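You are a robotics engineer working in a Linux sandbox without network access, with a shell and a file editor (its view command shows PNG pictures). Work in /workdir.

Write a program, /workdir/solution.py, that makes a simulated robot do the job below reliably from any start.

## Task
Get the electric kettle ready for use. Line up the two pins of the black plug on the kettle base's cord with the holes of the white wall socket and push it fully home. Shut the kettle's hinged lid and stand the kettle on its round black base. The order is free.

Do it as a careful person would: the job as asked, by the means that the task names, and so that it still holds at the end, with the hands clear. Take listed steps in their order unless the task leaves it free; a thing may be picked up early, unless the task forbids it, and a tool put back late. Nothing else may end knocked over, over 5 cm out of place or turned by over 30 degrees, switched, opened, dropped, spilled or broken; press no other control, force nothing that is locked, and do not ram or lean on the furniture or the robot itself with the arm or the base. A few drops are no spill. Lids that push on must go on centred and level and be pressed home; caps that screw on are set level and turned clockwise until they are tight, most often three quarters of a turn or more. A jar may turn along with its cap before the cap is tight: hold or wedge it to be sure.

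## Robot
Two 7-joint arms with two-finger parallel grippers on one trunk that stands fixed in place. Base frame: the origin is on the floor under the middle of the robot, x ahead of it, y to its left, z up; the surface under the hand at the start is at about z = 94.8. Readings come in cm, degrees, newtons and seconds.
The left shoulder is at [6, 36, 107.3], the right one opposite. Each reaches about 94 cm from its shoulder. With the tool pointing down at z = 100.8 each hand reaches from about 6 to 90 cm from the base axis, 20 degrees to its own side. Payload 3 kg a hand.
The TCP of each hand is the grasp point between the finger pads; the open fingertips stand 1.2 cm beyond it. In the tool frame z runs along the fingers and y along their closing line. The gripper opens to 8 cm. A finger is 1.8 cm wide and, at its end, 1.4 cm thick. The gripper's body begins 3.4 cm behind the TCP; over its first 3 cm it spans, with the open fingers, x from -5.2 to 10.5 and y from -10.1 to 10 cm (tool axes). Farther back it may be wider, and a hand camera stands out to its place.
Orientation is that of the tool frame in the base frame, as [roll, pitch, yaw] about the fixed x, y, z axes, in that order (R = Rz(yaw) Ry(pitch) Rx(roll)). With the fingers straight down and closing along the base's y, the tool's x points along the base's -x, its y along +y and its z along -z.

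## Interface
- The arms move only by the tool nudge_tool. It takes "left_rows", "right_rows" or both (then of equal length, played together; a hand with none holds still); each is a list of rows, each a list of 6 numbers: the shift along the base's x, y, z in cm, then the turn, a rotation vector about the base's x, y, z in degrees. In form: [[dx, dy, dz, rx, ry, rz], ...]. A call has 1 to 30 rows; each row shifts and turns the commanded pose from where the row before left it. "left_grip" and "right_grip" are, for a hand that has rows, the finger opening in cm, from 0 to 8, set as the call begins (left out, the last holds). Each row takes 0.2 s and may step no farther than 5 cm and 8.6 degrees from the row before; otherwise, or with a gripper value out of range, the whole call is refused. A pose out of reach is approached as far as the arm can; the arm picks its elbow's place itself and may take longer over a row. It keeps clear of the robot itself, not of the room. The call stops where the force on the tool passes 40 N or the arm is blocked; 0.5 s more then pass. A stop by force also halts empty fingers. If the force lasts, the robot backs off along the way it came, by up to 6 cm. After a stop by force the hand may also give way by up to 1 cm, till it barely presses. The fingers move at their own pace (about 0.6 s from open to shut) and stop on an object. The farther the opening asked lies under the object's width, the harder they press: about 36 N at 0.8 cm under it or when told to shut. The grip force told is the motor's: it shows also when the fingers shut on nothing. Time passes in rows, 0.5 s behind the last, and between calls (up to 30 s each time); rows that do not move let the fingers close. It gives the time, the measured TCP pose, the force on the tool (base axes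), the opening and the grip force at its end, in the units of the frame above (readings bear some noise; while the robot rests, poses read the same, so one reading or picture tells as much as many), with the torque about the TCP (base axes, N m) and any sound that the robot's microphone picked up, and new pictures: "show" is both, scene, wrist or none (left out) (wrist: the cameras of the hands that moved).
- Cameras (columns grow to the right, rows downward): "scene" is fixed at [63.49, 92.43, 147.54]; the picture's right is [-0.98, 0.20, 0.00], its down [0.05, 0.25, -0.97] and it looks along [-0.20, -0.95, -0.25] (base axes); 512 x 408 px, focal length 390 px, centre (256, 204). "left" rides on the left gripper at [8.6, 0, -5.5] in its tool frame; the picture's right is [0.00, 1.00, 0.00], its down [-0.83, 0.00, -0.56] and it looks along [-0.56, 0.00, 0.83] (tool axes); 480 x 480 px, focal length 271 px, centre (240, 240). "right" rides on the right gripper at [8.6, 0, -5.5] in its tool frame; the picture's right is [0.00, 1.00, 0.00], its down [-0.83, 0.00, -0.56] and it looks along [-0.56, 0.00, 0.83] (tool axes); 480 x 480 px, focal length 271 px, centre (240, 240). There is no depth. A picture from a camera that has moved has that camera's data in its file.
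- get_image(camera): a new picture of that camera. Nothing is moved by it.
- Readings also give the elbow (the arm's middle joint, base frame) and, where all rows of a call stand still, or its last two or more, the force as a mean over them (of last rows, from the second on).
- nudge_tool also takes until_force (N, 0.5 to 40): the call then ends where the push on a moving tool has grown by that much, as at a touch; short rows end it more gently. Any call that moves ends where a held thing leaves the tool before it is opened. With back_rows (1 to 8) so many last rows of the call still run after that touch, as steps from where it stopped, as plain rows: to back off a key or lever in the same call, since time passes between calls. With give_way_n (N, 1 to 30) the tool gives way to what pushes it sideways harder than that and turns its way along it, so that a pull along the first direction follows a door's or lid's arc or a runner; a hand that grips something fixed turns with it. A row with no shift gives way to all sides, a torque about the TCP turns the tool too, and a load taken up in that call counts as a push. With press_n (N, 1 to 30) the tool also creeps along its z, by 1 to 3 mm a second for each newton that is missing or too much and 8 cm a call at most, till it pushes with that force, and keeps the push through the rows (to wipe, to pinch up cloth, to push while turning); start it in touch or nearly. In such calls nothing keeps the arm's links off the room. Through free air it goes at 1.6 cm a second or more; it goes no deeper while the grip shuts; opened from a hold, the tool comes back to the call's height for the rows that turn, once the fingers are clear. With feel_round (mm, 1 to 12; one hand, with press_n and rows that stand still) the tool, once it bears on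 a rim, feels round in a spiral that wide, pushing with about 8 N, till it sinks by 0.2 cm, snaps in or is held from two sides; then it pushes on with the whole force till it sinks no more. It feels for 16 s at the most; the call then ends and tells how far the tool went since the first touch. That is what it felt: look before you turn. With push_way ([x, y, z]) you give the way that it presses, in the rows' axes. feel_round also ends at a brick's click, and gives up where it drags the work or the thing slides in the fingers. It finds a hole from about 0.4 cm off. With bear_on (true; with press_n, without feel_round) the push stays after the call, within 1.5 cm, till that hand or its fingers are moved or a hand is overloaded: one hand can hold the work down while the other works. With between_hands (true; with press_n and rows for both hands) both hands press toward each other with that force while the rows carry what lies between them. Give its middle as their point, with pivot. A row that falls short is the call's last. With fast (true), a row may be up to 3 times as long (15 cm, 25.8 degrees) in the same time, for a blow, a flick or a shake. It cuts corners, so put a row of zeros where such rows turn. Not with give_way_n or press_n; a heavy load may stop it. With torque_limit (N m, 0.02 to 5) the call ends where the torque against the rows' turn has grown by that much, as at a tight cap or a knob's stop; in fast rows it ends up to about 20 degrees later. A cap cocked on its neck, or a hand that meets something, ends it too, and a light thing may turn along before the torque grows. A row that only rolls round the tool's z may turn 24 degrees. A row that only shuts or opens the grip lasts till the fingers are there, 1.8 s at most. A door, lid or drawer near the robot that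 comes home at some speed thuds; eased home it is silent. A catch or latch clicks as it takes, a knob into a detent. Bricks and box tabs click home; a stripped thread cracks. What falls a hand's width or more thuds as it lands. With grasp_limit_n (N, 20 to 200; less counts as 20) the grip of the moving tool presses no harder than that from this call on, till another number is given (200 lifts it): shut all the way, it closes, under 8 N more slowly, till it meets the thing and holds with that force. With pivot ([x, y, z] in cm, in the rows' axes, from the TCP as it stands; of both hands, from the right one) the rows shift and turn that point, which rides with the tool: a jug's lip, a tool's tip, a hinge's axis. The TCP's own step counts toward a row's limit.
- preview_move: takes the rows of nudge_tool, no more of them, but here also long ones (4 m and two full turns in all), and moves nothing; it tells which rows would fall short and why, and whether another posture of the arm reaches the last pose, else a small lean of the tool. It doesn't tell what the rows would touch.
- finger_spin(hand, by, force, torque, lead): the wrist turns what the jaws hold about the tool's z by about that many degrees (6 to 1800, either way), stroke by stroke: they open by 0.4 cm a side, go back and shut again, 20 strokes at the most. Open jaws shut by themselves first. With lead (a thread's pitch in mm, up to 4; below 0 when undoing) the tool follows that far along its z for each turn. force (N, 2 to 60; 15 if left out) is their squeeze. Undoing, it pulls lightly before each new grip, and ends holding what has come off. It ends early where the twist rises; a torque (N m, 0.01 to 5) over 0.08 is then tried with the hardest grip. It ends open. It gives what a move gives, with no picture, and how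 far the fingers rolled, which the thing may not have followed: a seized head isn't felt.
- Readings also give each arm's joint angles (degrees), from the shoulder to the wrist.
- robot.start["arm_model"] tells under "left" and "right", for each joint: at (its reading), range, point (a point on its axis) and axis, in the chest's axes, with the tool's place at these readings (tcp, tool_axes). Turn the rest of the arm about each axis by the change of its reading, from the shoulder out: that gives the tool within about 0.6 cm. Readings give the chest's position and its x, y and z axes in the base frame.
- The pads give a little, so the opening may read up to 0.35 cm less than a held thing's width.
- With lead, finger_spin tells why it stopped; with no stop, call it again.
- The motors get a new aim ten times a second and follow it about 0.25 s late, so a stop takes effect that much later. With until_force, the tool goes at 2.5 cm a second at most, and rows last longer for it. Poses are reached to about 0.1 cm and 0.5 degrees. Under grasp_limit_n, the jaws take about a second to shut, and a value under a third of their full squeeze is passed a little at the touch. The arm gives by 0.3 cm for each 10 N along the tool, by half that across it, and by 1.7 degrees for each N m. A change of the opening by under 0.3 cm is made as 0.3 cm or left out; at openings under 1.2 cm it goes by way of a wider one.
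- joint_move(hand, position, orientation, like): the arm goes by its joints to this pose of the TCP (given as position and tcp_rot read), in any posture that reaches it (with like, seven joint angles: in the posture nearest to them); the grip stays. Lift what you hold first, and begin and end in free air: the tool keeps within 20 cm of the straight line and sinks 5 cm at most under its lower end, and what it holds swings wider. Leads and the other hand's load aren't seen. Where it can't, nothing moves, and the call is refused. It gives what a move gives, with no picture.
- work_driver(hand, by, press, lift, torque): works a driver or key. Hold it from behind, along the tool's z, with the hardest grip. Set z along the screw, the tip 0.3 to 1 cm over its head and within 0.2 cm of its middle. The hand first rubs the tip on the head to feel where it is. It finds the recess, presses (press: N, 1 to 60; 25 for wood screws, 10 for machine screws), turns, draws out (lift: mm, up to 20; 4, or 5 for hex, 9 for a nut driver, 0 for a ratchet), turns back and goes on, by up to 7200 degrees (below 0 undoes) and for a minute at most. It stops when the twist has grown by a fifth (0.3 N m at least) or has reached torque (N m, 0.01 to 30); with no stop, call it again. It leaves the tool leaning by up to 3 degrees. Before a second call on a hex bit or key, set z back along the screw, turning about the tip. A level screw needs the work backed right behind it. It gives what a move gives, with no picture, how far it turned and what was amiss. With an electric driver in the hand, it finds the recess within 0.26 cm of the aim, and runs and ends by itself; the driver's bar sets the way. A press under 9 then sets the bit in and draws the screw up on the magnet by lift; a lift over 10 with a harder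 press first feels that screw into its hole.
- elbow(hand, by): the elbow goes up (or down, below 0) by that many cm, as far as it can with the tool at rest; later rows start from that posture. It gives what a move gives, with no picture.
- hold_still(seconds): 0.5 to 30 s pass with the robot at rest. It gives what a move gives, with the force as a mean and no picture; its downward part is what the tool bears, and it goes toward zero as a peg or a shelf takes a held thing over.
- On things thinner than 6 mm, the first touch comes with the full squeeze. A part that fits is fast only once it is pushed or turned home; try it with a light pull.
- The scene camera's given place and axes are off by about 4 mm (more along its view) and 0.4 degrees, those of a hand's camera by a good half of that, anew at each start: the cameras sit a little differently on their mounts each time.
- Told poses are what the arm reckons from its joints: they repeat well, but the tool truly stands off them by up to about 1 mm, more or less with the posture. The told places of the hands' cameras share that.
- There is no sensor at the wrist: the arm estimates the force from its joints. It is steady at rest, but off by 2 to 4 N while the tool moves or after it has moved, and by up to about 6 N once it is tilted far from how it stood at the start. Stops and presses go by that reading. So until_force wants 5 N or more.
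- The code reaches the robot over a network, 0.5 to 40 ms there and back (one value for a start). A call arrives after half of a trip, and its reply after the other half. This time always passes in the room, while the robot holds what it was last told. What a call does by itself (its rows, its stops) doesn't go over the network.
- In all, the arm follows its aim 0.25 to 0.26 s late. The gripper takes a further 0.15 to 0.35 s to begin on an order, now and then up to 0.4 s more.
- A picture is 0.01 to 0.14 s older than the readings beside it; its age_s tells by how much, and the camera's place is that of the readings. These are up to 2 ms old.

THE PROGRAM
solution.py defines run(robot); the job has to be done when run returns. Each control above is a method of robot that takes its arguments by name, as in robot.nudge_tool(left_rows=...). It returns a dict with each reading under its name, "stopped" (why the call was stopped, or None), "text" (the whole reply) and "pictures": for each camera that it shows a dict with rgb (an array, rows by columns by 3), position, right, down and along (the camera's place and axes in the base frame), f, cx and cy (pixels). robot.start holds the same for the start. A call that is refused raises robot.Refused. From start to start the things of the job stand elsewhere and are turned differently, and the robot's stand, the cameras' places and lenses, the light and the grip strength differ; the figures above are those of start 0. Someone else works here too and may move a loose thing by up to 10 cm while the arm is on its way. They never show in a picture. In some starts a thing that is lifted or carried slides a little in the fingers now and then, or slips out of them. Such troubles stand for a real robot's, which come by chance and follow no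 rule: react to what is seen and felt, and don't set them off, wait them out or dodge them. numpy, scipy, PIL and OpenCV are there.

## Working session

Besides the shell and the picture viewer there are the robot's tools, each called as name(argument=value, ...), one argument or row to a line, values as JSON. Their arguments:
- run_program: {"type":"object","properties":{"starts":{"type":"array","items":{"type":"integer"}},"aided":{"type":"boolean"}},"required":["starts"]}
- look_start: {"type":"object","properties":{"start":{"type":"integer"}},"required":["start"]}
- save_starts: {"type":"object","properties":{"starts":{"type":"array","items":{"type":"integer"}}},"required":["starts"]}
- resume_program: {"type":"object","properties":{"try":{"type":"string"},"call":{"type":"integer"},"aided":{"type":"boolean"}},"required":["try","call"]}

Start 0 reads:
clock: 0.0
left_position: [36.22, 19.36, 144.97]
left_tcp_rot: [-180.0, 0.0, 180.0]
left_force: [0.0, 0.0, 0.0]
left_torque: [0.0, 0.0, 0.0]
left_grip_width: 8.0
left_grip_force: 0.0
left_joint angles: [15.7, -21.6, 8.2, 82.0, 3.5, 119.3, 25.0]
left_elbow: [1.79, 36.0, 139.7]
right_position: [57.32, -36.0, 130.63]
right_tcp_rot: [-180.0, 0.0, -180.0]
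right_force: [0.0, 0.0, 0.0]
right_torque: [0.0, 0.0, 0.0]
right_grip_width: 8.0
right_grip_force: 0.1
right_joint angles: [0.9, -5.8, -0.8, 90.5, -0.1, 95.3, 0.1]
right_elbow: [11.02, -36.0, 139.61]
chest position: [0.02, 0.02, 107.28]
chest axes: [[1.0, 0.0, 0.0], [0.0, 1.0, 0.0], [0.0, 0.0, 1.0]]
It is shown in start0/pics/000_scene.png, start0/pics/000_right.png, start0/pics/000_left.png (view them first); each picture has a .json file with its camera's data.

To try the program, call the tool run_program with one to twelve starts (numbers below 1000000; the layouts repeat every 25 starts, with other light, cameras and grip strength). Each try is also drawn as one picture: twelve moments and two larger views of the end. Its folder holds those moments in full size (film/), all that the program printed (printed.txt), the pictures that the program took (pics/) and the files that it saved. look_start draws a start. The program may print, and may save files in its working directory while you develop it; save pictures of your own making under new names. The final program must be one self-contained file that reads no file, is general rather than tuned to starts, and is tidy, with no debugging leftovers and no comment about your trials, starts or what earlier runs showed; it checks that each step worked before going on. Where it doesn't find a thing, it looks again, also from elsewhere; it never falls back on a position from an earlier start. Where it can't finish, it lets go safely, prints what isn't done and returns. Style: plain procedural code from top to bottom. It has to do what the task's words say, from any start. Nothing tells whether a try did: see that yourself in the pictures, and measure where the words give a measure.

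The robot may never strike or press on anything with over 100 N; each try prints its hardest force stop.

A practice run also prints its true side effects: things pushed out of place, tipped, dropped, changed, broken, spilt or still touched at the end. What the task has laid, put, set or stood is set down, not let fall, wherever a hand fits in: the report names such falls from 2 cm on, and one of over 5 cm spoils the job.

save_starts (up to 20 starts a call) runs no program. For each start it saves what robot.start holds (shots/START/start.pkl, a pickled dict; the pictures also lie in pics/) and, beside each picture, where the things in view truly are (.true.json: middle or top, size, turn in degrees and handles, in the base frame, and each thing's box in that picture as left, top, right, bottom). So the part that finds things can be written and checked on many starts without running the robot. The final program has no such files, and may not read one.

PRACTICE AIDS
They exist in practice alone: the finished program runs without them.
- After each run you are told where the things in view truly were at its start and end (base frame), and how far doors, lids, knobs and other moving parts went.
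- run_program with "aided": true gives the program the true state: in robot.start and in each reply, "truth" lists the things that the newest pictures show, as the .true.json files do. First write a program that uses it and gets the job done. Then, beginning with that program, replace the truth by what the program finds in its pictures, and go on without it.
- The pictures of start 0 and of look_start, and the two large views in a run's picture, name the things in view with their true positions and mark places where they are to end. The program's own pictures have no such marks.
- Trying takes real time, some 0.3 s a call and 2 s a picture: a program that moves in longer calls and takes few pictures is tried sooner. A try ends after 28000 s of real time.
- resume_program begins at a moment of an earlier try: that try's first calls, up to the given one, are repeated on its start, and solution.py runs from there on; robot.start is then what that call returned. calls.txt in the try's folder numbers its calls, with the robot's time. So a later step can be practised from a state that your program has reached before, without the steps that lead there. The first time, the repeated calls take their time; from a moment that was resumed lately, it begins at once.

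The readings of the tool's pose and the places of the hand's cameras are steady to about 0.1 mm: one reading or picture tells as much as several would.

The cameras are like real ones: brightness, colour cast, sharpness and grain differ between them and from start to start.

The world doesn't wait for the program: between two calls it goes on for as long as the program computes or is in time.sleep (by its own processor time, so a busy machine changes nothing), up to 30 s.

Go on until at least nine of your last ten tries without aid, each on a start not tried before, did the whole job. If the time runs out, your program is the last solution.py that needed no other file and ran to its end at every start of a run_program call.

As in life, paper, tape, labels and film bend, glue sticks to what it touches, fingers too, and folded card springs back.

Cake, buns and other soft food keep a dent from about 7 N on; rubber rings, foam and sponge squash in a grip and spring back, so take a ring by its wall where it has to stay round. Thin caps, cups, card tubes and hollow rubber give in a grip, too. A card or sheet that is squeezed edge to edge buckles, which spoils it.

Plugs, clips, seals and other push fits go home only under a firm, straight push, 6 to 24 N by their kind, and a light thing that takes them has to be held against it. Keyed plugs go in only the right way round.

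```bash
cd /workdir; ls -laR . | head -50; cat start0/pics/*.json; nproc; free -g; python3 -c "import cv2, numpy, scipy; print(cv2.__version__, numpy.__version__, scipy.__version__)"; pip list 2>/dev/null
```

```text
.:
total 16
drwxr-xr-x  4 agent agent 4096 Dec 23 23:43 .
drwxr-xr-x 22 root  root  4096 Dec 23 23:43 ..
drwxr-xr-x  2 agent agent 4096 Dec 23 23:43 pics
drwxr-xr-x  3 agent agent 4096 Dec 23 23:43 start0

./pics:
total 8
drwxr-xr-x 2 agent agent 4096 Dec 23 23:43 .
drwxr-xr-x 4 agent agent 4096 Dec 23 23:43 ..

./start0:
total 12
drwxr-xr-x 3 agent agent 4096 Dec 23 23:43 .
drwxr-xr-x 4 agent agent 4096 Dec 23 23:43 ..
drwxr-xr-x 2 agent agent 4096 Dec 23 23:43 pics

./start0/pics:
total 984
drwxr-xr-x 2 agent agent   4096 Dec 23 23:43 .
drwxr-xr-x 3 agent agent   4096 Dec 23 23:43 ..
-rw-r--r-- 1 agent agent    195 Jan  1  1970 000_left.json
-rw-r--r-- 1 agent agent 329833 Jan  1  1970 000_left.png
-rw-r--r-- 1 agent agent    195 Jan  1  1970 000_right.json
-rw-r--r-- 1 agent agent 303632 Jan  1  1970 000_right.png
-rw-r--r-- 1 agent agent    194 Jan  1  1970 000_scene.json
-rw-r--r-- 1 agent agent 344699 Jan  1  1970 000_scene.png
{"position": [27.66, 19.36, 150.41], "right": [0.0019, 1.0, -0.0018], "down": [0.8277, -0.0005, 0.5612], "along": [0.5612, -0.0026, -0.8277], "f": 271.4, "cx": 240.0, "cy": 240.0, "age_s": 0.056}{"position": [48.82, -36.05, 136.08], "right": [0.0012, 1.0, -0.0017], "down": [0.8277, -0.0001, 0.5613], "along": [0.5613, -0.002, -0.8277], "f": 271.4, "cx": 240.0, "cy": 240.0, "age_s": 0.036}{"position": [63.49, 92.43, 147.54], "right": [-0.9794, 0.2021, 0.0], "down": [0.0507, 0.2459, -0.968], "along": [-0.1956, -0.948, -0.2511], "f": 390.3, "cx": 256.0, "cy": 204.0, "age_s": 0.088}2
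               total        used        free      shared  buff/cache   available
Mem:               3           0           3           0           0           3
Swap:              0           0           0
4.12.0 2.3.5 1.16.1
```

View /workdir/start0/pics/000_scene.png

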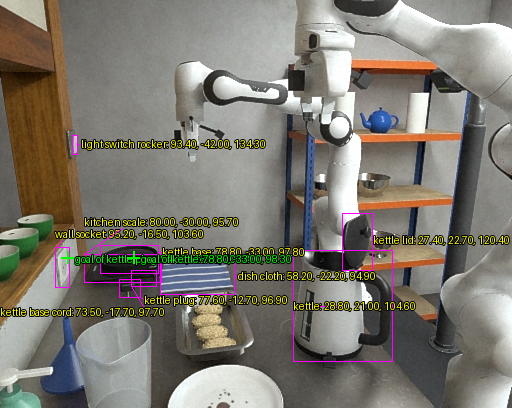

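View /workdir/start0/pics/000_right.png

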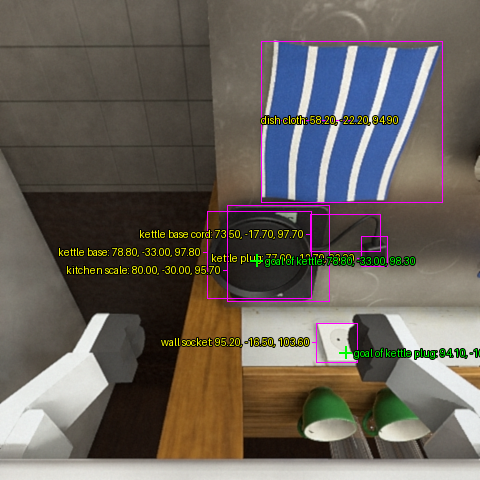

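View /workdir/start0/pics/000_left.png

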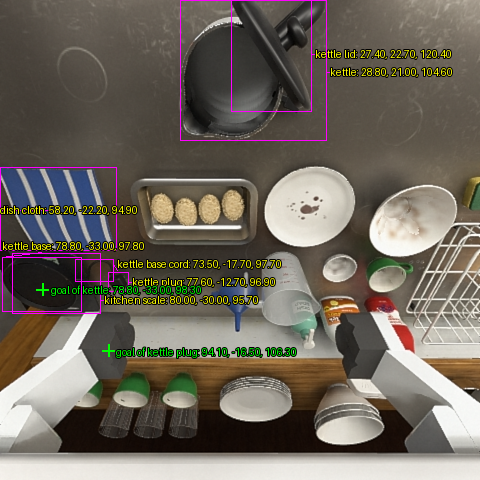

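save_starts(
  starts=[0,1,2,3,4,5,6,7,8,9,10,11,12,13,14,15,16,17,18,19],
)

```text
shots/0: start.pkl, pics/000_scene.true.json, pics/000_right.true.json, pics/000_left.true.json
shots/1: start.pkl, pics/000_scene.true.json, pics/000_right.true.json, pics/000_left.true.json
shots/2: start.pkl, pics/000_scene.true.json, pics/000_right.true.json, pics/000_left.true.json
shots/3: start.pkl, pics/000_scene.true.json, pics/000_right.true.json, pics/000_left.true.json
shots/4: start.pkl, pics/000_scene.true.json, pics/000_right.true.json, pics/000_left.true.json
shots/5: start.pkl, pics/000_scene.true.json, pics/000_right.true.json, pics/000_left.true.json
shots/6: start.pkl, pics/000_scene.true.json, pics/000_right.true.json, pics/000_left.true.json
shots/7: start.pkl, pics/000_scene.true.json, pics/000_right.true.json, pics/000_left.true.json
shots/8: start.pkl, pics/000_scene.true.json, pics/000_right.true.json, pics/000_left.true.json
shots/9: start.pkl, pics/000_scene.true.json, pics/000_right.true.json, pics/000_left.true.json
shots/10: start.pkl, pics/000_scene.true.json, pics/000_right.true.json, pics/000_left.true.json
shots/11: start.pkl, pics/000_scene.true.json, pics/000_right.true.json, pics/000_left.true.json
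shots/12: start.pkl, pics/000_scene.true.json, pics/000_right.true.json, pics/000_left.true.json
shots/13: start.pkl, pics/000_scene.true.json, pics/000_right.true.json, pics/000_left.true.json
shots/14: start.pkl, pics/000_scene.true.json, pics/000_right.true.json, pics/000_left.true.json
shots/15: start.pkl, pics/000_scene.true.json, pics/000_right.true.json, pics/000_left.true.json
shots/16: start.pkl, pics/000_scene.true.json, pics/000_right.true.json, pics/000_left.true.json
shots/17: start.pkl, pics/000_scene.true.json, pics/000_right.true.json, pics/000_left.true.json
shots/18: start.pkl, pics/000_scene.true.json, pics/000_right.true.json, pics/000_left.true.json
shots/19: start.pkl, pics/000_scene.true.json, pics/000_right.true.json, pics/000_left.true.json
```

save_starts(
  starts=[20,21,22,23,24,25,26,27,28,29,30,31,32,33,34,35,36,37,38,39],
)

```text
shots/20: start.pkl, pics/000_scene.true.json, pics/000_right.true.json, pics/000_left.true.json
start 21: the simulator could not run this start; take another
shots/22: start.pkl, pics/000_scene.true.json, pics/000_right.true.json, pics/000_left.true.json
shots/23: start.pkl, pics/000_scene.true.json, pics/000_right.true.json, pics/000_left.true.json
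shots/24: start.pkl, pics/000_scene.true.json, pics/000_right.true.json, pics/000_left.true.json
shots/25: start.pkl, pics/000_scene.true.json, pics/000_right.true.json, pics/000_left.true.json
shots/26: start.pkl, pics/000_scene.true.json, pics/000_right.true.json, pics/000_left.true.json
shots/27: start.pkl, pics/000_scene.true.json, pics/000_right.true.json, pics/000_left.true.json
shots/28: start.pkl, pics/000_scene.true.json, pics/000_right.true.json, pics/000_left.true.json
shots/29: start.pkl, pics/000_scene.true.json, pics/000_right.true.json, pics/000_left.true.json
shots/30: start.pkl, pics/000_scene.true.json, pics/000_right.true.json, pics/000_left.true.json
shots/31: start.pkl, pics/000_scene.true.json, pics/000_right.true.json, pics/000_left.true.json
shots/32: start.pkl, pics/000_scene.true.json, pics/000_right.true.json, pics/000_left.true.json
shots/33: start.pkl, pics/000_scene.true.json, pics/000_right.true.json, pics/000_left.true.json
shots/34: start.pkl, pics/000_scene.true.json, pics/000_right.true.json, pics/000_left.true.json
shots/35: start.pkl, pics/000_scene.true.json, pics/000_right.true.json, pics/000_left.true.json
shots/36: start.pkl, pics/000_scene.true.json, pics/000_right.true.json, pics/000_left.true.json
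shots/37: start.pkl, pics/000_scene.true.json, pics/000_right.true.json, pics/000_left.true.json
shots/38: start.pkl, pics/000_scene.true.json, pics/000_right.true.json, pics/000_left.true.json
shots/39: start.pkl, pics/000_scene.true.json, pics/000_right.true.json, pics/000_left.true.json
```

```bash
cd /workdir; ls -R shots/0; cat shots/0/pics/000_scene.true.json; echo; cat shots/0/pics/000_right.true.json; echo; python3 -c "
import pickle
d=pickle.load(open('shots/0/start.pkl','rb'))
for k,v in d.items():
    if k=='pictures':
        for c,p in v.items(): print(c,{a:(b if a!='rgb' else b.shape) for a,b in p.items()})
    else: print(k,repr(v))
"
```

```text
shots/0:
pics
start.pkl

shots/0/pics:
000_left.json
000_left.png
000_left.true.json
000_right.json
000_right.png
000_right.true.json
000_scene.json
000_scene.png
000_scene.true.json
{"time_s": 0.0, "things": [{"name": "kettle plug", "centre": [77.6, -12.7, 96.9], "size": [3.6, 4.0, 4.3], "yaw": -76.0, "tilt": 3, "foot_top_z": [94.7, 99.2], "box": [119, 279, 140, 297]}, {"name": "wall socket", "centre": [95.2, -16.5, 103.6], "size": [8.4, 8.4, 2.2], "yaw": -90.0, "tilt": 90, "foot_top_z": [99.4, 107.8], "box": [55, 247, 69, 287]}, {"name": "kettle lid", "centre": [27.4, 22.7, 120.4], "handles": [[26.1, 24.3, 122.4]], "moves": "turns", "axis": [-0.77, -0.63, 0.0], "pivot": [26.9, 23.3, 114.7], "now": 82.0, "shut_open": [0.0, 82.0], "box": [342, 213, 372, 270]}, {"name": "kettle", "centre": [28.8, 21.0, 104.6], "size": [21.9, 15.6, 19.6], "yaw": 129.0, "tilt": 0, "foot_top_z": [94.8, 114.4], "handles": [[22.9, 28.3, 106.1]], "box": [293, 250, 392, 361]}, {"name": "kettle base", "top": [78.8, -33.0, 98.3], "size": [2.0, 2.0], "yaw": 56.0}, {"name": "light switch rocker", "centre": [93.4, -42.0, 134.3], "handles": [[93.4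, -42.0, 132.3]], "moves": "turns", "axis": [0.0, -1.0, 0.0], "pivot": [93.5, -42.0, 134.3], "now": 7.0, "shut_open": [-7.0, 7.0], "box": [72, 135, 77, 154]}, {"name": "dish cloth", "centre": [58.2, -22.2, 94.9], "corners": [[68.6, -12.0, 94.9], [47.8, -11.3, 95.1], [47.2, -32.0, 94.9], [68.1, -32.7, 94.9]], "top_z": 95.1, "own_corners": [[47.8, -11.3, 95.1], [47.2, -32.0, 94.9], [68.1, -32.7, 94.9], [68.6, -12.0, 94.9]], "lies_open": 1.0, "box": [160, 260, 234, 294]}, {"name": "kettle base", "centre": [78.8, -33.0, 97.8], "size": [17.9, 17.9, 2.3], "yaw": 56.0, "tilt": 0, "foot_top_z": [96.6, 99.1], "box": [100, 245, 158, 273]}, {"name": "kettle base cord", "centre": [73.5, -17.7, 97.7], "corners": [[76.9, -23.9, 97.4], [74.6, -13.4, 97.9], [70.2, -14.8, 97.7], [76.9, -23.9, 97.4]], "top_z": 98.5, "box": [131, 270, 156, 286]}, {"name": "kitchen scale", "centre": [80.0, -30.0, 95.7], "size": [17.0, 22.0, 1.8], "yaw": -90.0, "tilt": 0, "foot_top_z": [94.8, 96.6], "box": [84, 254, 161, 282]}]}
{"time_s": 0.0, "things": [{"name": "kettle plug", "centre": [77.6, -12.7, 96.9], "size": [3.6, 4.0, 4.3], "yaw": -76.0, "tilt": 3, "foot_top_z": [94.7, 99.2], "box": [361, 236, 387, 266]}, {"name": "wall socket", "centre": [95.2, -16.5, 103.6], "size": [8.4, 8.4, 2.2], "yaw": -90.0, "tilt": 90, "foot_top_z": [99.4, 107.8], "box": [316, 323, 357, 362]}, {"name": "kettle lid", "centre": [27.4, 22.7, 120.4], "handles": [[26.1, 24.3, 122.4]], "moves": "turns", "axis": [-0.77, -0.63, 0.0], "pivot": [26.9, 23.3, 114.7], "now": 82.0, "shut_open": [0.0, 82.0]}, {"name": "kettle", "centre": [28.8, 21.0, 104.6], "size": [21.9, 15.6, 19.6], "yaw": 129.0, "tilt": 0, "foot_top_z": [94.8, 114.4], "handles": [[22.9, 28.3, 106.1]]}, {"name": "kettle base", "top": [78.8, -33.0, 98.3], "size": [2.0,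 2.0], "yaw": 56.0}, {"name": "light switch rocker", "centre": [93.4, -42.0, 134.3], "handles": [[93.4, -42.0, 132.3]], "moves": "turns", "axis": [0.0, -1.0, 0.0], "pivot": [93.5, -42.0, 134.3], "now": 7.0, "shut_open": [-7.0, 7.0]}, {"name": "dish cloth", "centre": [58.2, -22.2, 94.9], "corners": [[68.6, -12.0, 94.9], [47.8, -11.3, 95.1], [47.2, -32.0, 94.9], [68.1, -32.7, 94.9]], "top_z": 95.1, "own_corners": [[47.8, -11.3, 95.1], [47.2, -32.0, 94.9], [68.1, -32.7, 94.9], [68.6, -12.0, 94.9]], "lies_open": 1.0, "box": [261, 41, 442, 202]}, {"name": "kettle base", "centre": [78.8, -33.0, 97.8], "size": [17.9, 17.9, 2.3], "yaw": 56.0, "tilt": 0, "foot_top_z": [96.6, 99.1], "box": [207, 211, 311, 298]}, {"name": "kettle base cord", "centre": [73.5, -17.7, 97.7], "corners": [[76.9, -23.9, 97.4], [74.6, -13.4, 97.9], [70.2, -14.8, 97.7], [76.9, -23.9, 97.4]], "top_z": 98.5, "box": [310, 214, 380, 251]}, {"name": "kitchen scale", "centre": [80.0, -30.0, 95.7], "size": [17.0, 22.0, 1.8], "yaw": -90.0, "tilt": 0, "foot_top_z": [94.8, 96.6], "box": [227, 205, 329, 301]}]}
stopped None
text 'clock: 0.0\nleft_position: [36.22, 19.36, 144.97]\nleft_tcp_rot: [-180.0, 0.0, 180.0]\nleft_force: [0.0, 0.0, 0.0]\nleft_torque: [0.0, 0.0, 0.0]\nleft_grip_width: 8.0\nleft_grip_force: 0.0\nleft_joint angles: [15.7, -21.6, 8.2, 82.0, 3.5, 119.3, 25.0]\nleft_elbow: [1.79, 36.0, 139.7]\nright_position: [57.32, -36.0, 130.63]\nright_tcp_rot: [-180.0, 0.0, -180.0]\nright_force: [0.0, 0.0, 0.0]\nright_torque: [0.0, 0.0, 0.0]\nright_grip_width: 8.0\nright_grip_force: 0.1\nright_joint angles: [0.9, -5.8, -0.8, 90.5, -0.1, 95.3, 0.1]\nright_elbow: [11.02, -36.0, 139.61]\nchest position: [0.02, 0.02, 107.28]\nchest axes: [[1.0, 0.0, 0.0], [0.0, 1.0, 0.0], [0.0, 0.0, 1.0]]'
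clock 0.0
left_position [36.22, 19.36, 144.97]
left_tcp_rot [-180.0, 0.0, 180.0]
left_force [0.0, 0.0, 0.0]
left_torque [0.0, 0.0, 0.0]
left_grip_width 8.0
left_grip_force 0.0
left_joint angles [15.7, -21.6, 8.2, 82.0, 3.5, 119.3, 25.0]
left_elbow [1.79, 36.0, 139.7]
right_position [57.32, -36.0, 130.63]
right_tcp_rot [-180.0, 0.0, -180.0]
right_force [0.0, 0.0, 0.0]
right_torque [0.0, 0.0, 0.0]
right_grip_width 8.0
right_grip_force 0.1
right_joint angles [0.9, -5.8, -0.8, 90.5, -0.1, 95.3, 0.1]
right_elbow [11.02, -36.0, 139.61]
chest position [0.02, 0.02, 107.28]
chest axes [[1.0, 0.0, 0.0], [0.0, 1.0, 0.0], [0.0, 0.0, 1.0]]
scene {'position': array([ 63.49,  92.43, 147.54]), 'right': array([-0.9794,  0.2021,  0.    ]), 'down': array([ 0.0507,  0.2459, -0.968 ]), 'along': array([-0.1956, -0.948 , -0.2511]), 'f': 390.3, 'cx': 256.0, 'cy': 204.0, 'age_s': 0.088, 'rgb': (408, 512, 3)}
right {'position': array([ 48.82, -36.05, 136.08]), 'right': array([ 0.0012,  1.    , -0.0017]), 'down': array([ 8.277e-01, -1.000e-04,  5.613e-01]), 'along': array([ 0.5613, -0.002 , -0.8277]), 'f': 271.4, 'cx': 240.0, 'cy': 240.0, 'age_s': 0.036, 'rgb': (480, 480, 3)}
left {'position': array([ 27.66,  19.36, 150.41]), 'right': array([ 0.0019,  1.    , -0.0018]), 'down': array([ 8.277e-01, -5.000e-04,  5.612e-01]), 'along': array([ 0.5612, -0.0026, -0.8277]), 'f': 271.4, 'cx': 240.0, 'cy': 240.0, 'age_s': 0.056, 'rgb': (480, 480, 3)}
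arm_model {'left': {'at': [15.7, -21.63, 8.18, 82.05, 3.46, 119.34, 24.98], 'range': [[-164.0, 164.0], [-99.0, 99.0], [-164.0, 164.0], [6.0, 174.0], [-164.0, 164.0], [-33.0, 179.0], [-209.0, 119.0]], 'point': [[6.0, 36.0, 0.0], [6.0, 36.0, 0.0], [-5.22, 39.15, 29.37], [1.77, 35.97, 32.38], [28.24, 23.07, 58.38], [28.24, 23.07, 58.38], [36.22, 19.35, 47.68]], 'axis': [[0.0, 0.0, -1.0], [0.2705, 0.9627, 0.0], [0.3549, -0.0997, -0.9296], [0.3952, 0.9171, 0.0525], [-0.79, 0.3685, -0.49], [0.4228, 0.9062, -0.0002], [0.0, 0.0002, 1.0]], 'slides': [False, False, False, False, False, False, False], 'tcp': [36.22, 19.35, 37.68], 'tool_axes': [[-1.0, 0.0004, 0.0], [0.0004, 1.0, -0.0002], [0.0, -0.0002, -1.0]]}, 'right': {'at': [0.91, -5.76, -0.84, 90.46, -0.09, 95.32, 0.07], 'range': [[-164.0, 164.0], [-99.0, 99.0], [-164.0, 164.0], [6.0, 174.0], [-164.0, 164.0], [-33.0, 179.0], [-209.0, 119.0]], 'point': [[6.0, -36.0, 0.0], [6.0, -36.0, 0.0], [2.83, -36.05, 31.44], [11.04, -36.04, 32.27], [48.51, -36.01, 44.03], [48.51, -36.01, 44.03], [57.31, -36.0, 33.33]], 'axis': [[0.0, 0.0, 1.0], [-0.0159, 0.9999, 0.0], [-0.1003, -0.0016, 0.995], [-0.0013, 1.0, 0.0015], [0.9957, 0.0012, 0.0924], [-0.0012, 1.0, -0.0001], [-0.0003, -0.0001, -1.0]], 'slides': [False, False, False, False, False, False, False], 'tcp': [57.31, -36.0, 23.33], 'tool_axes': [[-1.0, 0.0, 0.0003], [0.0, 1.0, -0.0001], [-0.0003, -0.0001, -1.0]]}}
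```

```bash
cd /workdir; cat > lib.py <<'E'
import pickle, json, os, glob, numpy as np, cv2
def load(s):
    d=pickle.load(open(f'shots/{s}/start.pkl','rb'))
    T={}
    for c in ['scene','right','left']:
        for t in json.load(open(f'shots/{s}/pics/000_{c}.true.json'))['things']:
            n=t['name']
            if 'top' in t: n+=' top'
            T.setdefault(n,dict(t))
            T[n]['box_'+c]=t.get('box')
    return d,T
def starts():
    return sorted(int(x) for x in os.listdir('shots') if os.path.exists(f'shots/{x}/start.pkl'))
E
python3 -c "
from lib import *
for s in starts():
    d,T=load(s)
    print('==',s,'L',d['left_position'],'R',d['right_position'],'chest',d['chest position'],'cam',d['pictures']['scene']['position'],d['pictures']['scene']['f'],d['pictures']['left']['f'])
    for n in ['kettle plug','wall socket','kettle','kettle base']:
        t=T.get(n)
        if t: print('  ',n,t['centre'],t['size'],t['yaw'],t['tilt'],t['foot_top_z'],t.get('handles',''),[c for c in ['scene','right','left'] if t.get('box_'+c)])
    t=T.get('kettle lid'); print('   lid',t['centre'],t['handles'],t['pivot'],t['axis'],t['now'])
    print('   other',[n for n in T if not n.startswith('kettle') and n!='wall socket'])
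" | head -190
```

```text
== 0 L [36.22, 19.36, 144.97] R [57.32, -36.0, 130.63] chest [0.02, 0.02, 107.28] cam [ 63.49  92.43 147.54] 390.3 271.4
   kettle plug [77.6, -12.7, 96.9] [3.6, 4.0, 4.3] -76.0 3 [94.7, 99.2]  ['scene', 'right', 'left']
   wall socket [95.2, -16.5, 103.6] [8.4, 8.4, 2.2] -90.0 90 [99.4, 107.8]  ['scene', 'right']
   kettle [28.8, 21.0, 104.6] [21.9, 15.6, 19.6] 129.0 0 [94.8, 114.4] [[22.9, 28.3, 106.1]] ['scene', 'left']
   kettle base [78.8, -33.0, 97.8] [17.9, 17.9, 2.3] 56.0 0 [96.6, 99.1]  ['scene', 'right', 'left']
   lid [27.4, 22.7, 120.4] [[26.1, 24.3, 122.4]] [26.9, 23.3, 114.7] [-0.77, -0.63, 0.0] 82.0
   other ['light switch rocker', 'dish cloth', 'kitchen scale']
== 1 L [42.98, 22.51, 136.87] R [31.42, -11.88, 146.2] chest [-0.01, -0.01, 107.31] cam [ -9.3   73.42 153.51] 560.5 271.4
   kettle plug [75.2, -21.3, 96.9] [3.6, 4.0, 4.3] -63.0 7 [94.6, 99.3]  ['scene', 'right', 'left']
   wall socket [95.2, -21.5, 103.6] [8.4, 8.4, 2.2] -90.0 90 [99.4, 107.8]  ['scene', 'right', 'left']
   kettle [32.5, 13.3, 104.6] [21.9, 15.6, 19.6] 58.0 0 [94.8, 114.4] [[37.4, 21.3, 106.1]] ['scene', 'right', 'left']
   lid [33.6, 15.2, 120.4] [[34.8, 16.9, 122.4]] [34.1, 15.8, 114.7] [-0.85, 0.52, 0.0] 81.8
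   other ['breaded croquette', 'side plate']
== 2 L [31.33, 12.05, 144.68] R [41.85, -24.6, 141.03] chest [-0.01, 0.01, 107.3] cam [ 85.74  80.7  160.14] 402.6 271.4
   kettle plug [77.5, -27.9, 96.9] [3.6, 4.0, 4.3] 29.0 8 [94.5, 99.3]  ['scene', 'right', 'left']
   wall socket [100.2, -26.5, 103.6] [8.4, 8.4, 2.2] -90.0 90 [99.4, 107.8]  ['scene', 'right']
   kettle [34.9, 9.2, 104.6] [21.9, 15.6, 19.6] 123.0 0 [94.8, 114.4] [[29.7, 17.0, 106.1]] ['scene', 'right', 'left']
   lid [33.6, 11.0, 120.4] [[32.5, 12.8, 122.4]] [33.2, 11.7, 114.7] [-0.83, -0.55, 0.0] 81.8
   other []
== 3 L [39.41, 11.51, 141.85] R [55.35, -34.31, 135.54] chest [-0.0, 0.0, 107.3] cam [116.74  54.93 141.78] 407.6 271.4
   kettle plug [78.3, -20.5, 96.9] [3.6, 4.0, 4.3] -68.0 1 [94.8, 99.1]  ['scene', 'right', 'left']
   wall socket [95.2, -21.5, 103.6] [8.4, 8.4, 2.2] -90.0 90 [99.4, 107.8]  ['right']
   kettle [27.2, 1.1, 104.6] [21.9, 15.6, 19.6] -84.0 0 [94.8, 114.4] [[28.1, -8.2, 106.1]] ['scene', 'left']
   lid [27.5, -1.1, 120.4] [[27.6, -3.2, 122.4]] [27.5, -1.9, 114.7] [1.0, 0.1, 0.0] 81.8
   other ['light switch rocker', 'dish cloth', 'kitchen scale tare button']
== 4 L [43.07, 22.29, 142.42] R [44.29, -19.84, 141.1] chest [0.0, -0.01, 107.31] cam [ 11.28  83.62 160.64] 560.5 271.4
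   kettle plug [70.0, -6.6, 96.9] [3.6, 4.0, 4.3] -18.0 3 [94.7, 99.2]  ['scene', 'right', 'left']
   wall socket [95.2, -21.5, 103.6] [8.4, 8.4, 2.2] -90.0 90 [99.4, 107.8]  ['scene', 'right', 'left']
   kettle [28.1, 7.0, 104.6] [21.9, 15.6, 19.6] -83.0 0 [94.8, 114.4] [[29.1, -2.3, 106.1]] ['scene', 'right', 'left']
   lid [28.4, 4.8, 120.4] [[28.5, 2.7, 122.4]] [28.4, 4.0, 114.7] [0.99, 0.11, 0.0] 81.8
   other []
== 5 L [41.0, 1.99, 133.43] R [36.05, -32.43, 145.87] chest [0.0, 0.01, 107.29] cam [ 92.09  63.98 153.97] 422.3 271.4
   kettle plug [77.4, -16.7, 96.9] [3.6, 4.0, 4.3] 13.0 1 [94.8, 99.1]  ['scene', 'right', 'left']
   wall socket [95.2, -16.5, 103.6] [8.4, 8.4, 2.2] -90.0 90 [99.4, 107.8]  ['scene', 'right', 'left']
   kettle [47.7, -7.2, 104.6] [21.9, 15.6, 19.6] -149.0 1 [94.7, 114.6] [[39.7, -12.0, 106.1]] ['scene', 'right', 'left']
   lid [50.0, -5.7, 114.7] [[51.3, -4.8, 117.1]] [45.0, -8.7, 114.7] [0.52, -0.85, 0.01] -0.0
   other ['breaded croquette', 'steel pan']
== 6 L [40.29, 8.1, 138.79] R [43.13, -22.12, 137.59] chest [-0.0, 0.01, 107.3] cam [ 82.94 -89.77 151.98] 421.7 271.4
   kettle plug [76.6, -21.6, 96.9] [3.6, 4.0, 4.3] 90.0 1 [94.8, 99.1]  ['scene', 'right', 'left']
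   wall socket [95.2, -21.5, 103.6] [8.4, 8.4, 2.2] -90.0 90 [99.4, 107.8]  ['scene', 'right', 'left']
   kettle [28.8, 3.3, 104.6] [21.9, 15.6, 19.6] 65.0 0 [94.8, 114.4] [[32.8, 11.7, 106.1]] ['scene', 'right', 'left']
   lid [29.7, 5.2, 120.4] [[30.6, 7.1, 122.4]] [30.1, 6.0, 114.7] [-0.91, 0.42, 0.0] 81.8
   other []
== 7 L [39.47, 11.29, 141.54] R [41.53, -31.08, 137.62] chest [0.01, -0.0, 107.3] cam [128.8  -47.87 156.46] 437.3 271.4
   kettle plug [78.2, -21.2, 96.9] [3.6, 4.0, 4.3] 80.0 1 [94.7, 99.1]  ['scene', 'right', 'left']
   wall socket [95.2, -21.5, 103.6] [8.4, 8.4, 2.2] -90.0 90 [99.4, 107.8]  ['right', 'left']
   kettle [38.0, -3.5, 104.6] [21.9, 15.6, 19.6] 93.0 0 [94.8, 114.4] [[37.6, 5.9, 106.1]] ['scene', 'right', 'left']
   lid [37.9, -1.3, 120.4] [[37.8, 0.8, 122.4]] [37.9, -0.5, 114.7] [-1.0, -0.05, 0.0] 81.8
   other []
== 8 L [39.27, 11.96, 140.24] R [44.92, -18.36, 137.9] chest [-0.01, 0.01, 107.3] cam [ 85.97  90.12 136.6 ] 440.3 271.4
   kettle plug [80.5, -20.9, 96.9] [3.6, 4.0, 4.3] -103.0 9 [94.5, 99.4]  ['scene', 'right', 'left']
   wall socket [95.2, -21.5, 103.6] [8.4, 8.4, 2.2] -90.0 90 [99.4, 107.8]  ['scene', 'right']
   kettle [31.6, 11.2, 104.6] [21.9, 15.6, 19.6] 131.0 0 [94.8, 114.4] [[25.5, 18.3, 106.1]] ['scene', 'right', 'left']
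   lid [30.1, 12.8, 120.4] [[28.8, 14.4, 122.4]] [29.6, 13.5, 114.7] [-0.76, -0.65, 0.0] 81.8
   other []
== 9 L [50.66, 23.93, 138.18] R [45.17, -35.96, 138.16] chest [0.01, 0.01, 107.33] cam [ 74.74  80.41 157.76] 387.4 271.4
   kettle plug [76.9, -16.8, 96.8] [3.6, 4.0, 4.3] -43.0 20 [94.1, 99.5]  ['scene', 'right', 'left']
   wall socket [95.2, -16.5, 103.6] [8.4, 8.4, 2.2] -90.0 90 [99.4, 107.8]  ['scene', 'right', 'left']
   kettle [34.7, 15.9, 104.6] [21.9, 15.6, 19.6] 101.0 0 [94.8, 114.4] [[32.9, 25.1, 106.1]] ['scene', 'left']
   lid [35.2, 13.2, 114.7] [[35.6, 11.6, 117.0]] [34.1, 18.9, 114.7] [-0.98, -0.19, 0.0] -0.0
   other ['breaded croquette', 'measuring jug', 'side plate', 'steel pan']
== 10 L [48.73, 17.18, 138.85] R [45.42, -35.04, 141.2] chest [-0.02, -0.01, 107.31] cam [  44.6  -102.37  135.78] 410.7 271.4
   kettle plug [81.5, -22.5, 96.9] [3.6, 4.0, 4.3] 143.0 1 [94.8, 99.1]  ['scene', 'right', 'left']
   wall socket [95.2, -21.5, 103.6] [8.4, 8.4, 2.2] -90.0 90 [99.4, 107.8]  ['scene', 'right', 'left']
   kettle [29.6, -3.0, 104.6] [21.9, 15.6, 19.6] -152.0 0 [94.8, 114.4] [[21.3, -7.3, 106.1]] ['scene', 'right', 'left']
   lid [27.7, -4.0, 120.4] [[25.8, -5.0, 122.4]] [27.0, -4.4, 114.7] [0.47, -0.88, 0.0] 81.8
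   other ['breaded croquette']
== 11 L [33.12, 5.56, 142.82] R [44.8, -36.99, 138.52] chest [-0.01, 0.0, 107.3] cam [ 94.32  62.74 149.25] 403.3 271.4
   kettle plug [78.4, -21.3, 96.8] [3.6, 4.0, 4.3] -33.0 20 [94.1, 99.5]  ['scene', 'right', 'left']
   wall socket [95.2, -21.5, 103.6] [8.4, 8.4, 2.2] -90.0 90 [99.4, 107.8]  ['scene', 'right', 'left']
   kettle [26.3, -19.2, 104.6] [21.9, 15.6, 19.6] -93.0 0 [94.8, 114.4] [[25.8, -28.6, 106.1]] ['scene', 'right', 'left']
   lid [26.2, -21.4, 120.4] [[26.1, -23.5, 122.4]] [26.1, -22.2, 114.7] [1.0, -0.06, 0.0] 81.8
   other []
== 12 L [36.2, 19.33, 146.16] R [30.57, -13.91, 146.18] chest [0.01, 0.01, 107.28] cam [ 48.83  99.48 148.34] 430.9 271.4
   kettle plug [81.0, -19.5, 96.9] [3.6, 4.0, 4.3] -171.0 1 [94.8, 99.1]  ['scene', 'right', 'left']
   wall socket [95.2, -21.5, 103.6] [8.4, 8.4, 2.2] -90.0 90 [99.4, 107.8]  ['scene', 'right']
   kettle [29.3, 13.9, 104.6] [21.9, 15.6, 19.6] -38.0 0 [94.8, 114.4] [[36.6, 8.1, 106.1]] ['scene', 'right', 'left']
   lid [31.0, 12.6, 120.4] [[32.6, 11.3, 122.4]] [31.6, 12.1, 114.7] [0.62, 0.78, 0.0] 81.8
   other []
== 13 L [46.21, 14.7, 136.3] R [45.52, -16.76, 137.73] chest [-0.01, -0.0, 107.3] cam [ 80.27  86.27 158.49] 403.9 271.4
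   kettle plug [63.2, -12.7, 96.9] [3.6, 4.0, 4.3] 120.0 0 [94.8, 99.1]  ['scene', 'right', 'left']
   wall socket [95.2, -21.5, 103.6] [8.4, 8.4, 2.2] -90.0 90 [99.4, 107.8]  ['scene', 'right']
   kettle [30.5, 10.2, 104.6] [21.9, 15.6, 19.6] -20.0 0 [94.8, 114.4] [[39.3, 6.9, 106.1]] ['scene', 'right', 'left']
   lid [32.6, 9.5, 120.4] [[34.6, 8.7, 122.4]] [33.4, 9.2, 114.7] [0.35, 0.94, 0.0] 81.8
   other ['breaded croquette', 'steel pan', 'side plate']
== 14 L [39.63, 10.7, 141.33] R [43.43, -21.6, 141.4] chest [-0.0, 0.0, 107.3] cam [113.14  64.52 149.35] 404.9 271.4
   kettle plug [80.3, -23.8, 96.9] [3.6, 4.0, 4.3] -63.0 1 [94.8, 99.1]  ['scene', 'right', 'left']
   wall socket [95.2, -26.5, 103.6] [8.4, 8.4, 2.2] -90.0 90 [99.4, 107.8]  ['right']
   kettle [28.1, 3.8, 104.6] [21.9, 15.6, 19.6] -74.0 0 [94.8, 114.4] [[30.7, -5.2, 106.1]] ['scene', 'right', 'left']
   lid [28.7, 1.7, 120.4] [[29.3, -0.3, 122.4]] [28.9, 0.9, 114.7] [0.96, 0.28, 0.0] 81.8
   other []
== 15 L [38.94, 13.01, 142.54] R [48.97, -27.88, 136.48] chest [-0.01, -0.0, 107.3] cam [128.22  37.03 157.6 ] 467.8 271.4
   kettle plug [74.6, -22.3, 96.9] [3.6, 4.0, 4.3] -86.0 0 [94.8, 99.1]  ['scene', 'right', 'left']
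   wall socket [95.2, -21.5, 103.6] [8.4, 8.4, 2.2] -90.0 90 [99.4, 107.8]  ['right']
   kettle [32.1, 6.8, 104.6] [21.9, 15.6, 19.6] 93.0 0 [94.8, 114.4] [[31.7, 16.2, 106.1]] ['scene', 'right', 'left']
   lid [32.0, 9.0, 120.4] [[31.9, 11.1, 122.4]] [32.0, 9.8, 114.7] [-1.0, -0.05, 0.0] 81.8
   other ['dish cloth']
== 16 L [37.62, 16.52, 142.88] R [44.84, -18.51, 140.28] chest [-0.01, -0.0, 107.29] cam [ 60.76  88.85 151.67] 413.1 271.4
   kettle plug [79.2, -11.6, 96.9] [3.6, 4.0, 4.3] 87.0 2 [94.7, 99.2]  ['scene', 'right', 'left']
   wall socket [95.2, -11.5, 103.6] [8.4, 8.4, 2.2] -90.0 90 [99.4, 107.8]  ['scene', 'right', 'left']
   kettle [32.1, 1.4, 104.6] [21.9, 15.6, 19.6] 3.0 0 [94.8, 114.4] [[41.5, 1.9, 106.1]] ['scene', 'right', 'left']
   lid [34.3, 1.6, 120.4] [[36.4, 1.6, 122.4]] [35.1, 1.5, 114.7] [-0.06, 1.0, 0.0] 81.8
   other []
== 17 L [33.55, 2.1, 143.84] R [34.56, -34.11, 144.53] chest [-0.01, -0.0, 107.29] cam [ 24.84 107.42 140.58] 560.5 271.4
   kettle plug [79.4, -22.3, 96.9] [3.6, 4.0, 4.3] 174.0 0 [94.8, 99.1]  ['scene', 'right', 'left']
   wall socket [95.2, -21.5, 103.6] [8.4, 8.4, 2.2] -90.0 90 [99.4, 107.8]  ['scene', 'right', 'left']
   kettle [31.7, -15.5, 104.6] [21.9, 15.6, 19.6] -162.0 0 [94.8, 114.4] [[22.8, -18.4, 106.1]] ['scene', 'right', 'left']
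   lid [29.7, -16.2, 120.4] [[27.6, -16.8, 122.4]] [28.9, -16.4, 114.7] [0.31, -0.95, 0.0] 81.8
   other []
== 18 L [30.33, 14.5, 146.2] R [38.09, -15.29, 142.51] chest [0.02, 0.0, 107.29] cam [ 18.79  84.72 142.8 ] 512.0 271.4
   kettle plug [80.0, -20.9, 96.9] [3.6, 4.0, 4.3] -171.0 1 [94.8, 99.1]  ['scene', 'right', 'left']
   wall socket [95.2, -21.5, 103.6] [8.4, 8.4, 2.2] -90.0 90 [99.4, 107.8]  ['scene', 'right']
   kettle [33.7, 6.8, 104.6] [21.9, 15.6, 19.6] -96.0 0 [94.8, 114.4] [[32.8, -2.5, 106.1]] ['scene', 'right', 'left']
   lid [33.5, 4.6, 120.4] [[33.3, 2.5, 122.4]] [33.4, 3.8, 114.7] [1.0, -0.1, 0.0] 81.8
   other []
== 19 L [45.49, 16.89, 140.0] R [37.61, -16.46, 144.34] chest [-0.0, -0.01, 107.3] cam [ 56.15 -97.99 148.36] 395.0 271.4
   kettle plug [78.0, -28.1, 96.8] [3.6, 4.0, 4.3] 43.0 58 [93.8, 99.9]  ['scene', 'right', 'left']
   wall socket [100.2, -26.5, 103.6] [8.4, 8.4, 2.2] -90.0 90 [99.4, 107.8]  ['scene', 'right', 'left']
   kettle [36.0, 10.3, 104.6] [21.9, 15.6, 19.6] 115.0 0 [94.8, 114.4] [[32.0, 18.8, 106.1]] ['scene', 'right', 'left']
   lid [35.0, 12.3, 120.4] [[34.1, 14.2, 122.4]] [34.7, 13.1, 114.7] [-0.9, -0.43, 0.0] 81.8
   other []
== 20 L [45.33, 17.32, 137.73] R [44.82, -30.32, 139.36] chest [-0.0, -0.0, 107.31] cam [ 94.33 -92.68 141.88] 495.5 271.4
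   kettle plug [71.7, -30.9, 96.9] [3.6, 4.0, 4.3] 12.0 6 [94.6, 99.3]  ['scene', 'right', 'left']
   wall socket [95.2, -31.5, 103.6] [8.4, 8.4, 2.2] -90.0 90 [99.4, 107.8]  ['scene', 'right', 'left']
   kettle [32.5, 8.1, 104.6] [21.9, 15.6, 19.6] 58.0 0 [94.8, 114.4] [[37.5, 15.9, 106.1]] ['scene', 'right', 'left']
   lid [33.6, 9.9, 120.4] [[34.8, 11.7, 122.4]] [34.1, 10.6, 114.7] [-0.84, 0.54, 0.0] 81.8
   other ['side plate']
== 22 L [32.83, 7.27, 144.7] R [43.81, -33.35, 137.92] chest [-0.01, -0.01, 107.3] cam [ 78.92  67.96 158.55] 387.6 271.4
   kettle plug [81.0, -13.6, 96.9] [3.6, 4.0, 4.3] -108.0 5 [94.6, 99.3]  ['scene', 'right', 'left']
   wall socket [95.2, -16.5, 103.6] [8.4, 8.4, 2.2] -90.0 90 [99.4, 107.8]  ['scene', 'right', 'left']
   kettle [31.3, -10.3, 104.6] [21.9, 15.6, 19.6] -105.0 0 [94.8, 114.4] [[28.9, -19.4, 106.1]] ['scene', 'right', 'left']
   lid [30.8, -12.5, 120.4] [[30.2, -14.5, 122.4]] [30.5, -13.2, 114.7] [0.97, -0.25, 0.0] 81.8
   other []
== 23 L [45.22, 17.54, 139.22] R [45.18, -35.99, 139.21] chest [0.02, 0.01, 107.29] cam [ 80.26  84.71 140.18] 377.9 271.4
   kettle plug [76.5, -16.1, 96.9] [3.6, 4.0, 4.3] -179.0 0 [94.8, 99.1]  ['scene', 'right', 'left']
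   wall socket [95.2, -16.5, 103.6] [8.4, 8.4, 2.2] -90.0 90 [99.4, 107.8]  ['scene', 'right']
   kettle [30.6, 14.6, 104.6] [21.9, 15.6, 19.6] -17.0 0 [94.8, 114.4] [[39.6, 11.8, 106.1]] ['scene', 'left']
   lid [32.7, 14.0, 120.4] [[34.7, 13.3, 122.4]] [33.5, 13.7, 114.7] [0.29, 0.96, 0.0] 81.8
   other ['breaded croquette']
== 24 L [40.35, 7.6, 137.49] R [49.03, -27.37, 136.3] chest [-0.01, -0.01, 107.31] cam [ 93.23  72.   142.12] 428.5 271.4
   kettle plug [68.3, -0.6, 96.9] [3.6, 4.0, 4.3] -19.0 1 [94.8, 99.1]  ['scene', 'right', 'left']
   wall socket [95.2, -21.5, 103.6] [8.4, 8.4, 2.2] -90.0 90 [99.4, 107.8]  ['scene', 'right', 'left']
   kettle [32.1, -4.3, 104.6] [21.9, 15.6, 19.6] 119.0 0 [94.8, 114.4] [[27.5, 3.9, 106.1]] ['scene', 'right', 'left']
   lid [31.0, -2.4, 120.4] [[30.0, -0.5, 122.4]] [30.6, -1.6, 114.7] [-0.87, -0.48, 0.0] 81.8
   other ['dish cloth', 'breaded croquette', 'steel pan']
== 25 L [42.64, 23.31, 138.98] R [45.18, -36.0, 139.01] chest [0.01, 0.01, 107.3] cam [ 85.96  84.85 151.4 ] 380.0 271.4
   kettle plug [77.6, -12.7, 96.9] [3.6, 4.0, 4.3] -76.0 3 [94.7, 99.2]  ['scene', 'right', 'left']
   wall socket [95.2, -16.5, 103.6] [8.4, 8.4, 2.2] -90.0 90 [99.4, 107.8]  ['scene', 'right', 'left']
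   kettle [28.8, 21.0, 104.6] [21.9, 15.6, 19.6] 129.0 0 [94.8, 114.4] [[22.9, 28.3, 106.1]] ['scene', 'left']
   lid [27.4, 22.7, 120.4] [[26.1, 24.3, 122.4]] [26.9, 23.3, 114.7] [-0.77, -0.63, 0.0] 82.0
   other []
== 26 L [43.4, 21.67, 136.34] R [37.18, -17.46, 145.39] chest [0.01, 0.01, 107.3] cam [-23.89 103.87 164.97] 560.5 271.4
   kettle plug [75.2, -21.3, 96.9] [3.6, 4.0, 4.3] -63.0 7 [94.6, 99.3]  ['scene', 'right', 'left']
   wall socket [95.2, -21.5, 103.6] [8.4, 8.4, 2.2] -90.0 90 [99.4, 107.8]  ['scene', 'right', 'left']
   kettle [32.5, 13.3, 104.6] [21.9, 15.6, 19.6] 58.0 0 [94.8, 114.4] [[37.4, 21.3, 106.1]] ['scene', 'right', 'left']
   lid [33.6, 15.2, 120.4] [[34.8, 16.9, 122.4]] [34.1, 15.8, 114.7] [-0.85, 0.52, 0.0] 81.8
   other ['breaded croquette', 'side plate']
== 27 L [38.48, 14.42, 141.65] R [41.3, -25.4, 142.47] chest [0.0, 0.03, 107.3] cam [ -30.16 -141.25  184.26] 560.5 271.4
   kettle plug [77.5, -27.9, 96.9] [3.6, 4.0, 4.3] 29.0 8 [94.5, 99.3]  ['scene', 'right', 'left']
   wall socket [100.2, -26.5, 103.6] [8.4, 8.4, 2.2] -90.0 90 [99.4, 107.8]  ['scene', 'right']
   kettle [34.9, 9.2, 104.6] [21.9, 15.6, 19.6] 123.0 0 [94.8, 114.4] [[29.7, 17.0, 106.1]] ['scene', 'right', 'left']
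   lid [33.6, 11.0, 120.4] [[32.5, 12.8, 122.4]] [33.2, 11.7, 114.7] [-0.83, -0.55, 0.0] 81.8
   other []
== 28 L [32.37, 9.03, 142.65] R [40.49, -26.75, 143.21] chest [0.02, -0.01, 107.32] cam [113.56  56.27 154.45] 403.0 271.4
   kettle plug [78.3, -20.5, 96.9] [3.6, 4.0, 4.3] -68.0 1 [94.8, 99.1]  ['scene', 'right', 'left']
   wall socket [95.2, -21.5, 103.6] [8.4, 8.4, 2.2] -90.0 90 [99.4, 107.8]  ['right', 'left']
   kettle [27.2, 1.1, 104.6] [21.9, 15.6, 19.6] -84.0 0 [94.8, 114.4] [[28.1, -8.2, 106.1]] ['scene', 'right', 'left']
   lid [27.5, -1.1, 120.4] [[27.6, -3.2, 122.4]] [27.5, -1.9, 114.7] [1.0, 0.1, 0.0] 81.8
   other []
== 29 L [55.37, 25.22, 135.7] R [36.96, -17.84, 144.1] chest [-0.01, -0.0, 107.31] cam [139.05 -15.57 159.19] 459.4 271.4
   kettle plug [70.0, -6.6, 96.9] [3.6, 4.0, 4.3] -18.0 3 [94.7, 99.2]  ['scene', 'right', 'left']
   wall socket [95.2, -21.5, 103.6] [8.4, 8.4, 2.2] -90.0 90 [99.4, 107.8]  ['right', 'left']
   kettle [28.1, 7.0, 104.6] [21.9, 15.6, 19.6] -83.0 0 [94.8, 114.4] [[29.1, -2.3, 106.1]] ['scene', 'right']
   lid [28.4, 4.8, 120.4] [[28.5, 2.7, 122.4]] [28.4, 4.0, 114.7] [0.99, 0.11, 0.0] 81.8
   other ['measuring jug', 'side plate', 'breaded croquette', 'soap pump', 'steel pan', 'noodle bowl']
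== 30 L [41.03, 2.16, 137.05] R [45.43, -36.91, 135.42] chest [-0.0, 0.0, 107.29] cam [  36.93 -108.51  138.59] 412.9 271.4
   kettle plug [77.4, -16.7, 96.9] [3.6, 4.0, 4.3] 13.0 1 [94.8, 99.1]  ['scene', 'right', 'left']
   wall socket [95.2, -16.5, 103.6] [8.4, 8.4, 2.2] -90.0 90 [99.4, 107.8]  ['scene', 'right', 'left']
   kettle [47.7, -7.2, 104.6] [21.9, 15.6, 19.6] -149.0 1 [94.7, 114.6] [[39.7, -12.1, 106.1]] ['scene', 'right', 'left']
   lid [50.0, -5.7, 114.7] [[51.3, -4.8, 117.1]] [45.0, -8.7, 114.7] [0.52, -0.85, 0.01] -0.0
   other []
== 31 L [30.96, 12.96, 145.4] R [35.34, -20.98, 146.38] chest [0.01, -0.02, 107.31] cam [141.49 -10.73 150.02] 464.3 271.4
   kettle plug [76.6, -21.6, 96.9] [3.6, 4.0, 4.3] 90.0 1 [94.8, 99.1]  ['scene', 'right', 'left']
   wall socket [95.2, -21.5, 103.6] [8.4, 8.4, 2.2] -90.0 90 [99.4, 107.8]  ['right', 'left']
   kettle [28.8, 3.3, 104.6] [21.9, 15.6, 19.6] 65.0 0 [94.8, 114.4] [[32.8, 11.7, 106.1]] ['scene', 'right', 'left']
   lid [29.7, 5.2, 120.4] [[30.6, 7.1, 122.4]] [30.1, 6.0, 114.7] [-0.91, 0.42, 0.0] 81.8
   other []
== 32 L [39.02, 12.81, 141.79] R [33.6, -23.55, 146.21] chest [-0.02, 0.01, 107.3] cam [133.36  28.15 154.31] 476.3 271.4
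   kettle plug [78.2, -21.2, 96.9] [3.6, 4.0, 4.3] 80.0 1 [94.7, 99.1]  ['scene', 'right', 'left']
   wall socket [95.2, -21.5, 103.6] [8.4, 8.4, 2.2] -90.0 90 [99.4, 107.8]  ['right']
```

```bash
cd /workdir; mkdir -p v; cat >> lib.py <<'E'
def sheet(ims,cols,name,labels=None):
    h=max(i.shape[0] for i in ims); w=max(i.shape[1] for i in ims)
    rows=(len(ims)+cols-1)//cols
    S=np.zeros((rows*h,cols*w,3),np.uint8)
    for k,i in enumerate(ims):
        if i.ndim==2: i=np.dstack([i]*3)
        i=np.ascontiguousarray(i)
        if labels is not None: cv2.putText(i,str(labels[k]),(4,16),0,0.55,(255,255,0),2)
        S[k//cols*h:k//cols*h+i.shape[0],k%cols*w:k%cols*w+i.shape[1]]=i
    cv2.imwrite(name,S[:,:,::-1])
E
python3 -c "
from lib import *
ss=[0,1,2,3,4,5]
sheet([load(s)[0]['pictures']['right']['rgb'] for s in ss],3,'v/a.png',ss)
sheet([load(s)[0]['pictures']['scene']['rgb'] for s in ss],3,'v/b.png',ss)
"; cat shots/1/pics/000_right.true.json
```

```text
{"time_s": 0.0, "things": [{"name": "kettle plug", "centre": [75.2, -21.3, 96.9], "size": [3.6, 4.0, 4.3], "yaw": -63.0, "tilt": 7, "foot_top_z": [94.6, 99.3], "box": [195, 277, 213, 296]}, {"name": "wall socket", "centre": [95.2, -21.5, 103.6], "size": [8.4, 8.4, 2.2], "yaw": -90.0, "tilt": 90, "foot_top_z": [99.4, 107.8], "box": [190, 336, 222, 363]}, {"name": "kettle lid", "centre": [33.6, 15.2, 120.4], "handles": [[34.8, 16.9, 122.4]], "moves": "turns", "axis": [-0.85, 0.52, 0.0], "pivot": [34.1, 15.8, 114.7], "now": 81.8, "shut_open": [0.0, 82.0], "box": [422, 130, 480, 212]}, {"name": "kettle", "centre": [32.5, 13.3, 104.6], "size": [21.9, 15.6, 19.6], "yaw": 58.0, "tilt": 0, "foot_top_z": [94.8, 114.4], "handles": [[37.4, 21.3, 106.1]], "box": [316, 56, 463, 174]}, {"name": "kettle base", "top": [83.8, -5.9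, 96.5], "size": [2.0, 2.0], "yaw": -169.0}, {"name": "kettle switch", "centre": [42.0, 10.3, 97.0], "handles": [[42.5, 10.3, 97.4]], "moves": "turns", "axis": [0.03, 1.0, 0.0], "pivot": [38.1, 10.4, 97.0], "now": 0.0, "shut_open": [0.0, 14.0], "box": [339, 154, 355, 175]}, {"name": "breaded croquette", "centre": [55.7, 13.0, 96.2], "corners": [[58.9, 12.0, 95.9], [58.3, 14.7, 96.3], [52.5, 14.0, 96.0], [53.0, 11.2, 96.3]], "top_z": 97.2, "box": [333, 208, 356, 237]}, {"name": "side plate", "centre": [56.5, 30.0, 95.8], "size": [20.0, 19.7, 2.0], "yaw": -90.0, "tilt": 0, "foot_top_z": [94.8, 96.8], "box": [373, 189, 463, 260]}]}
```

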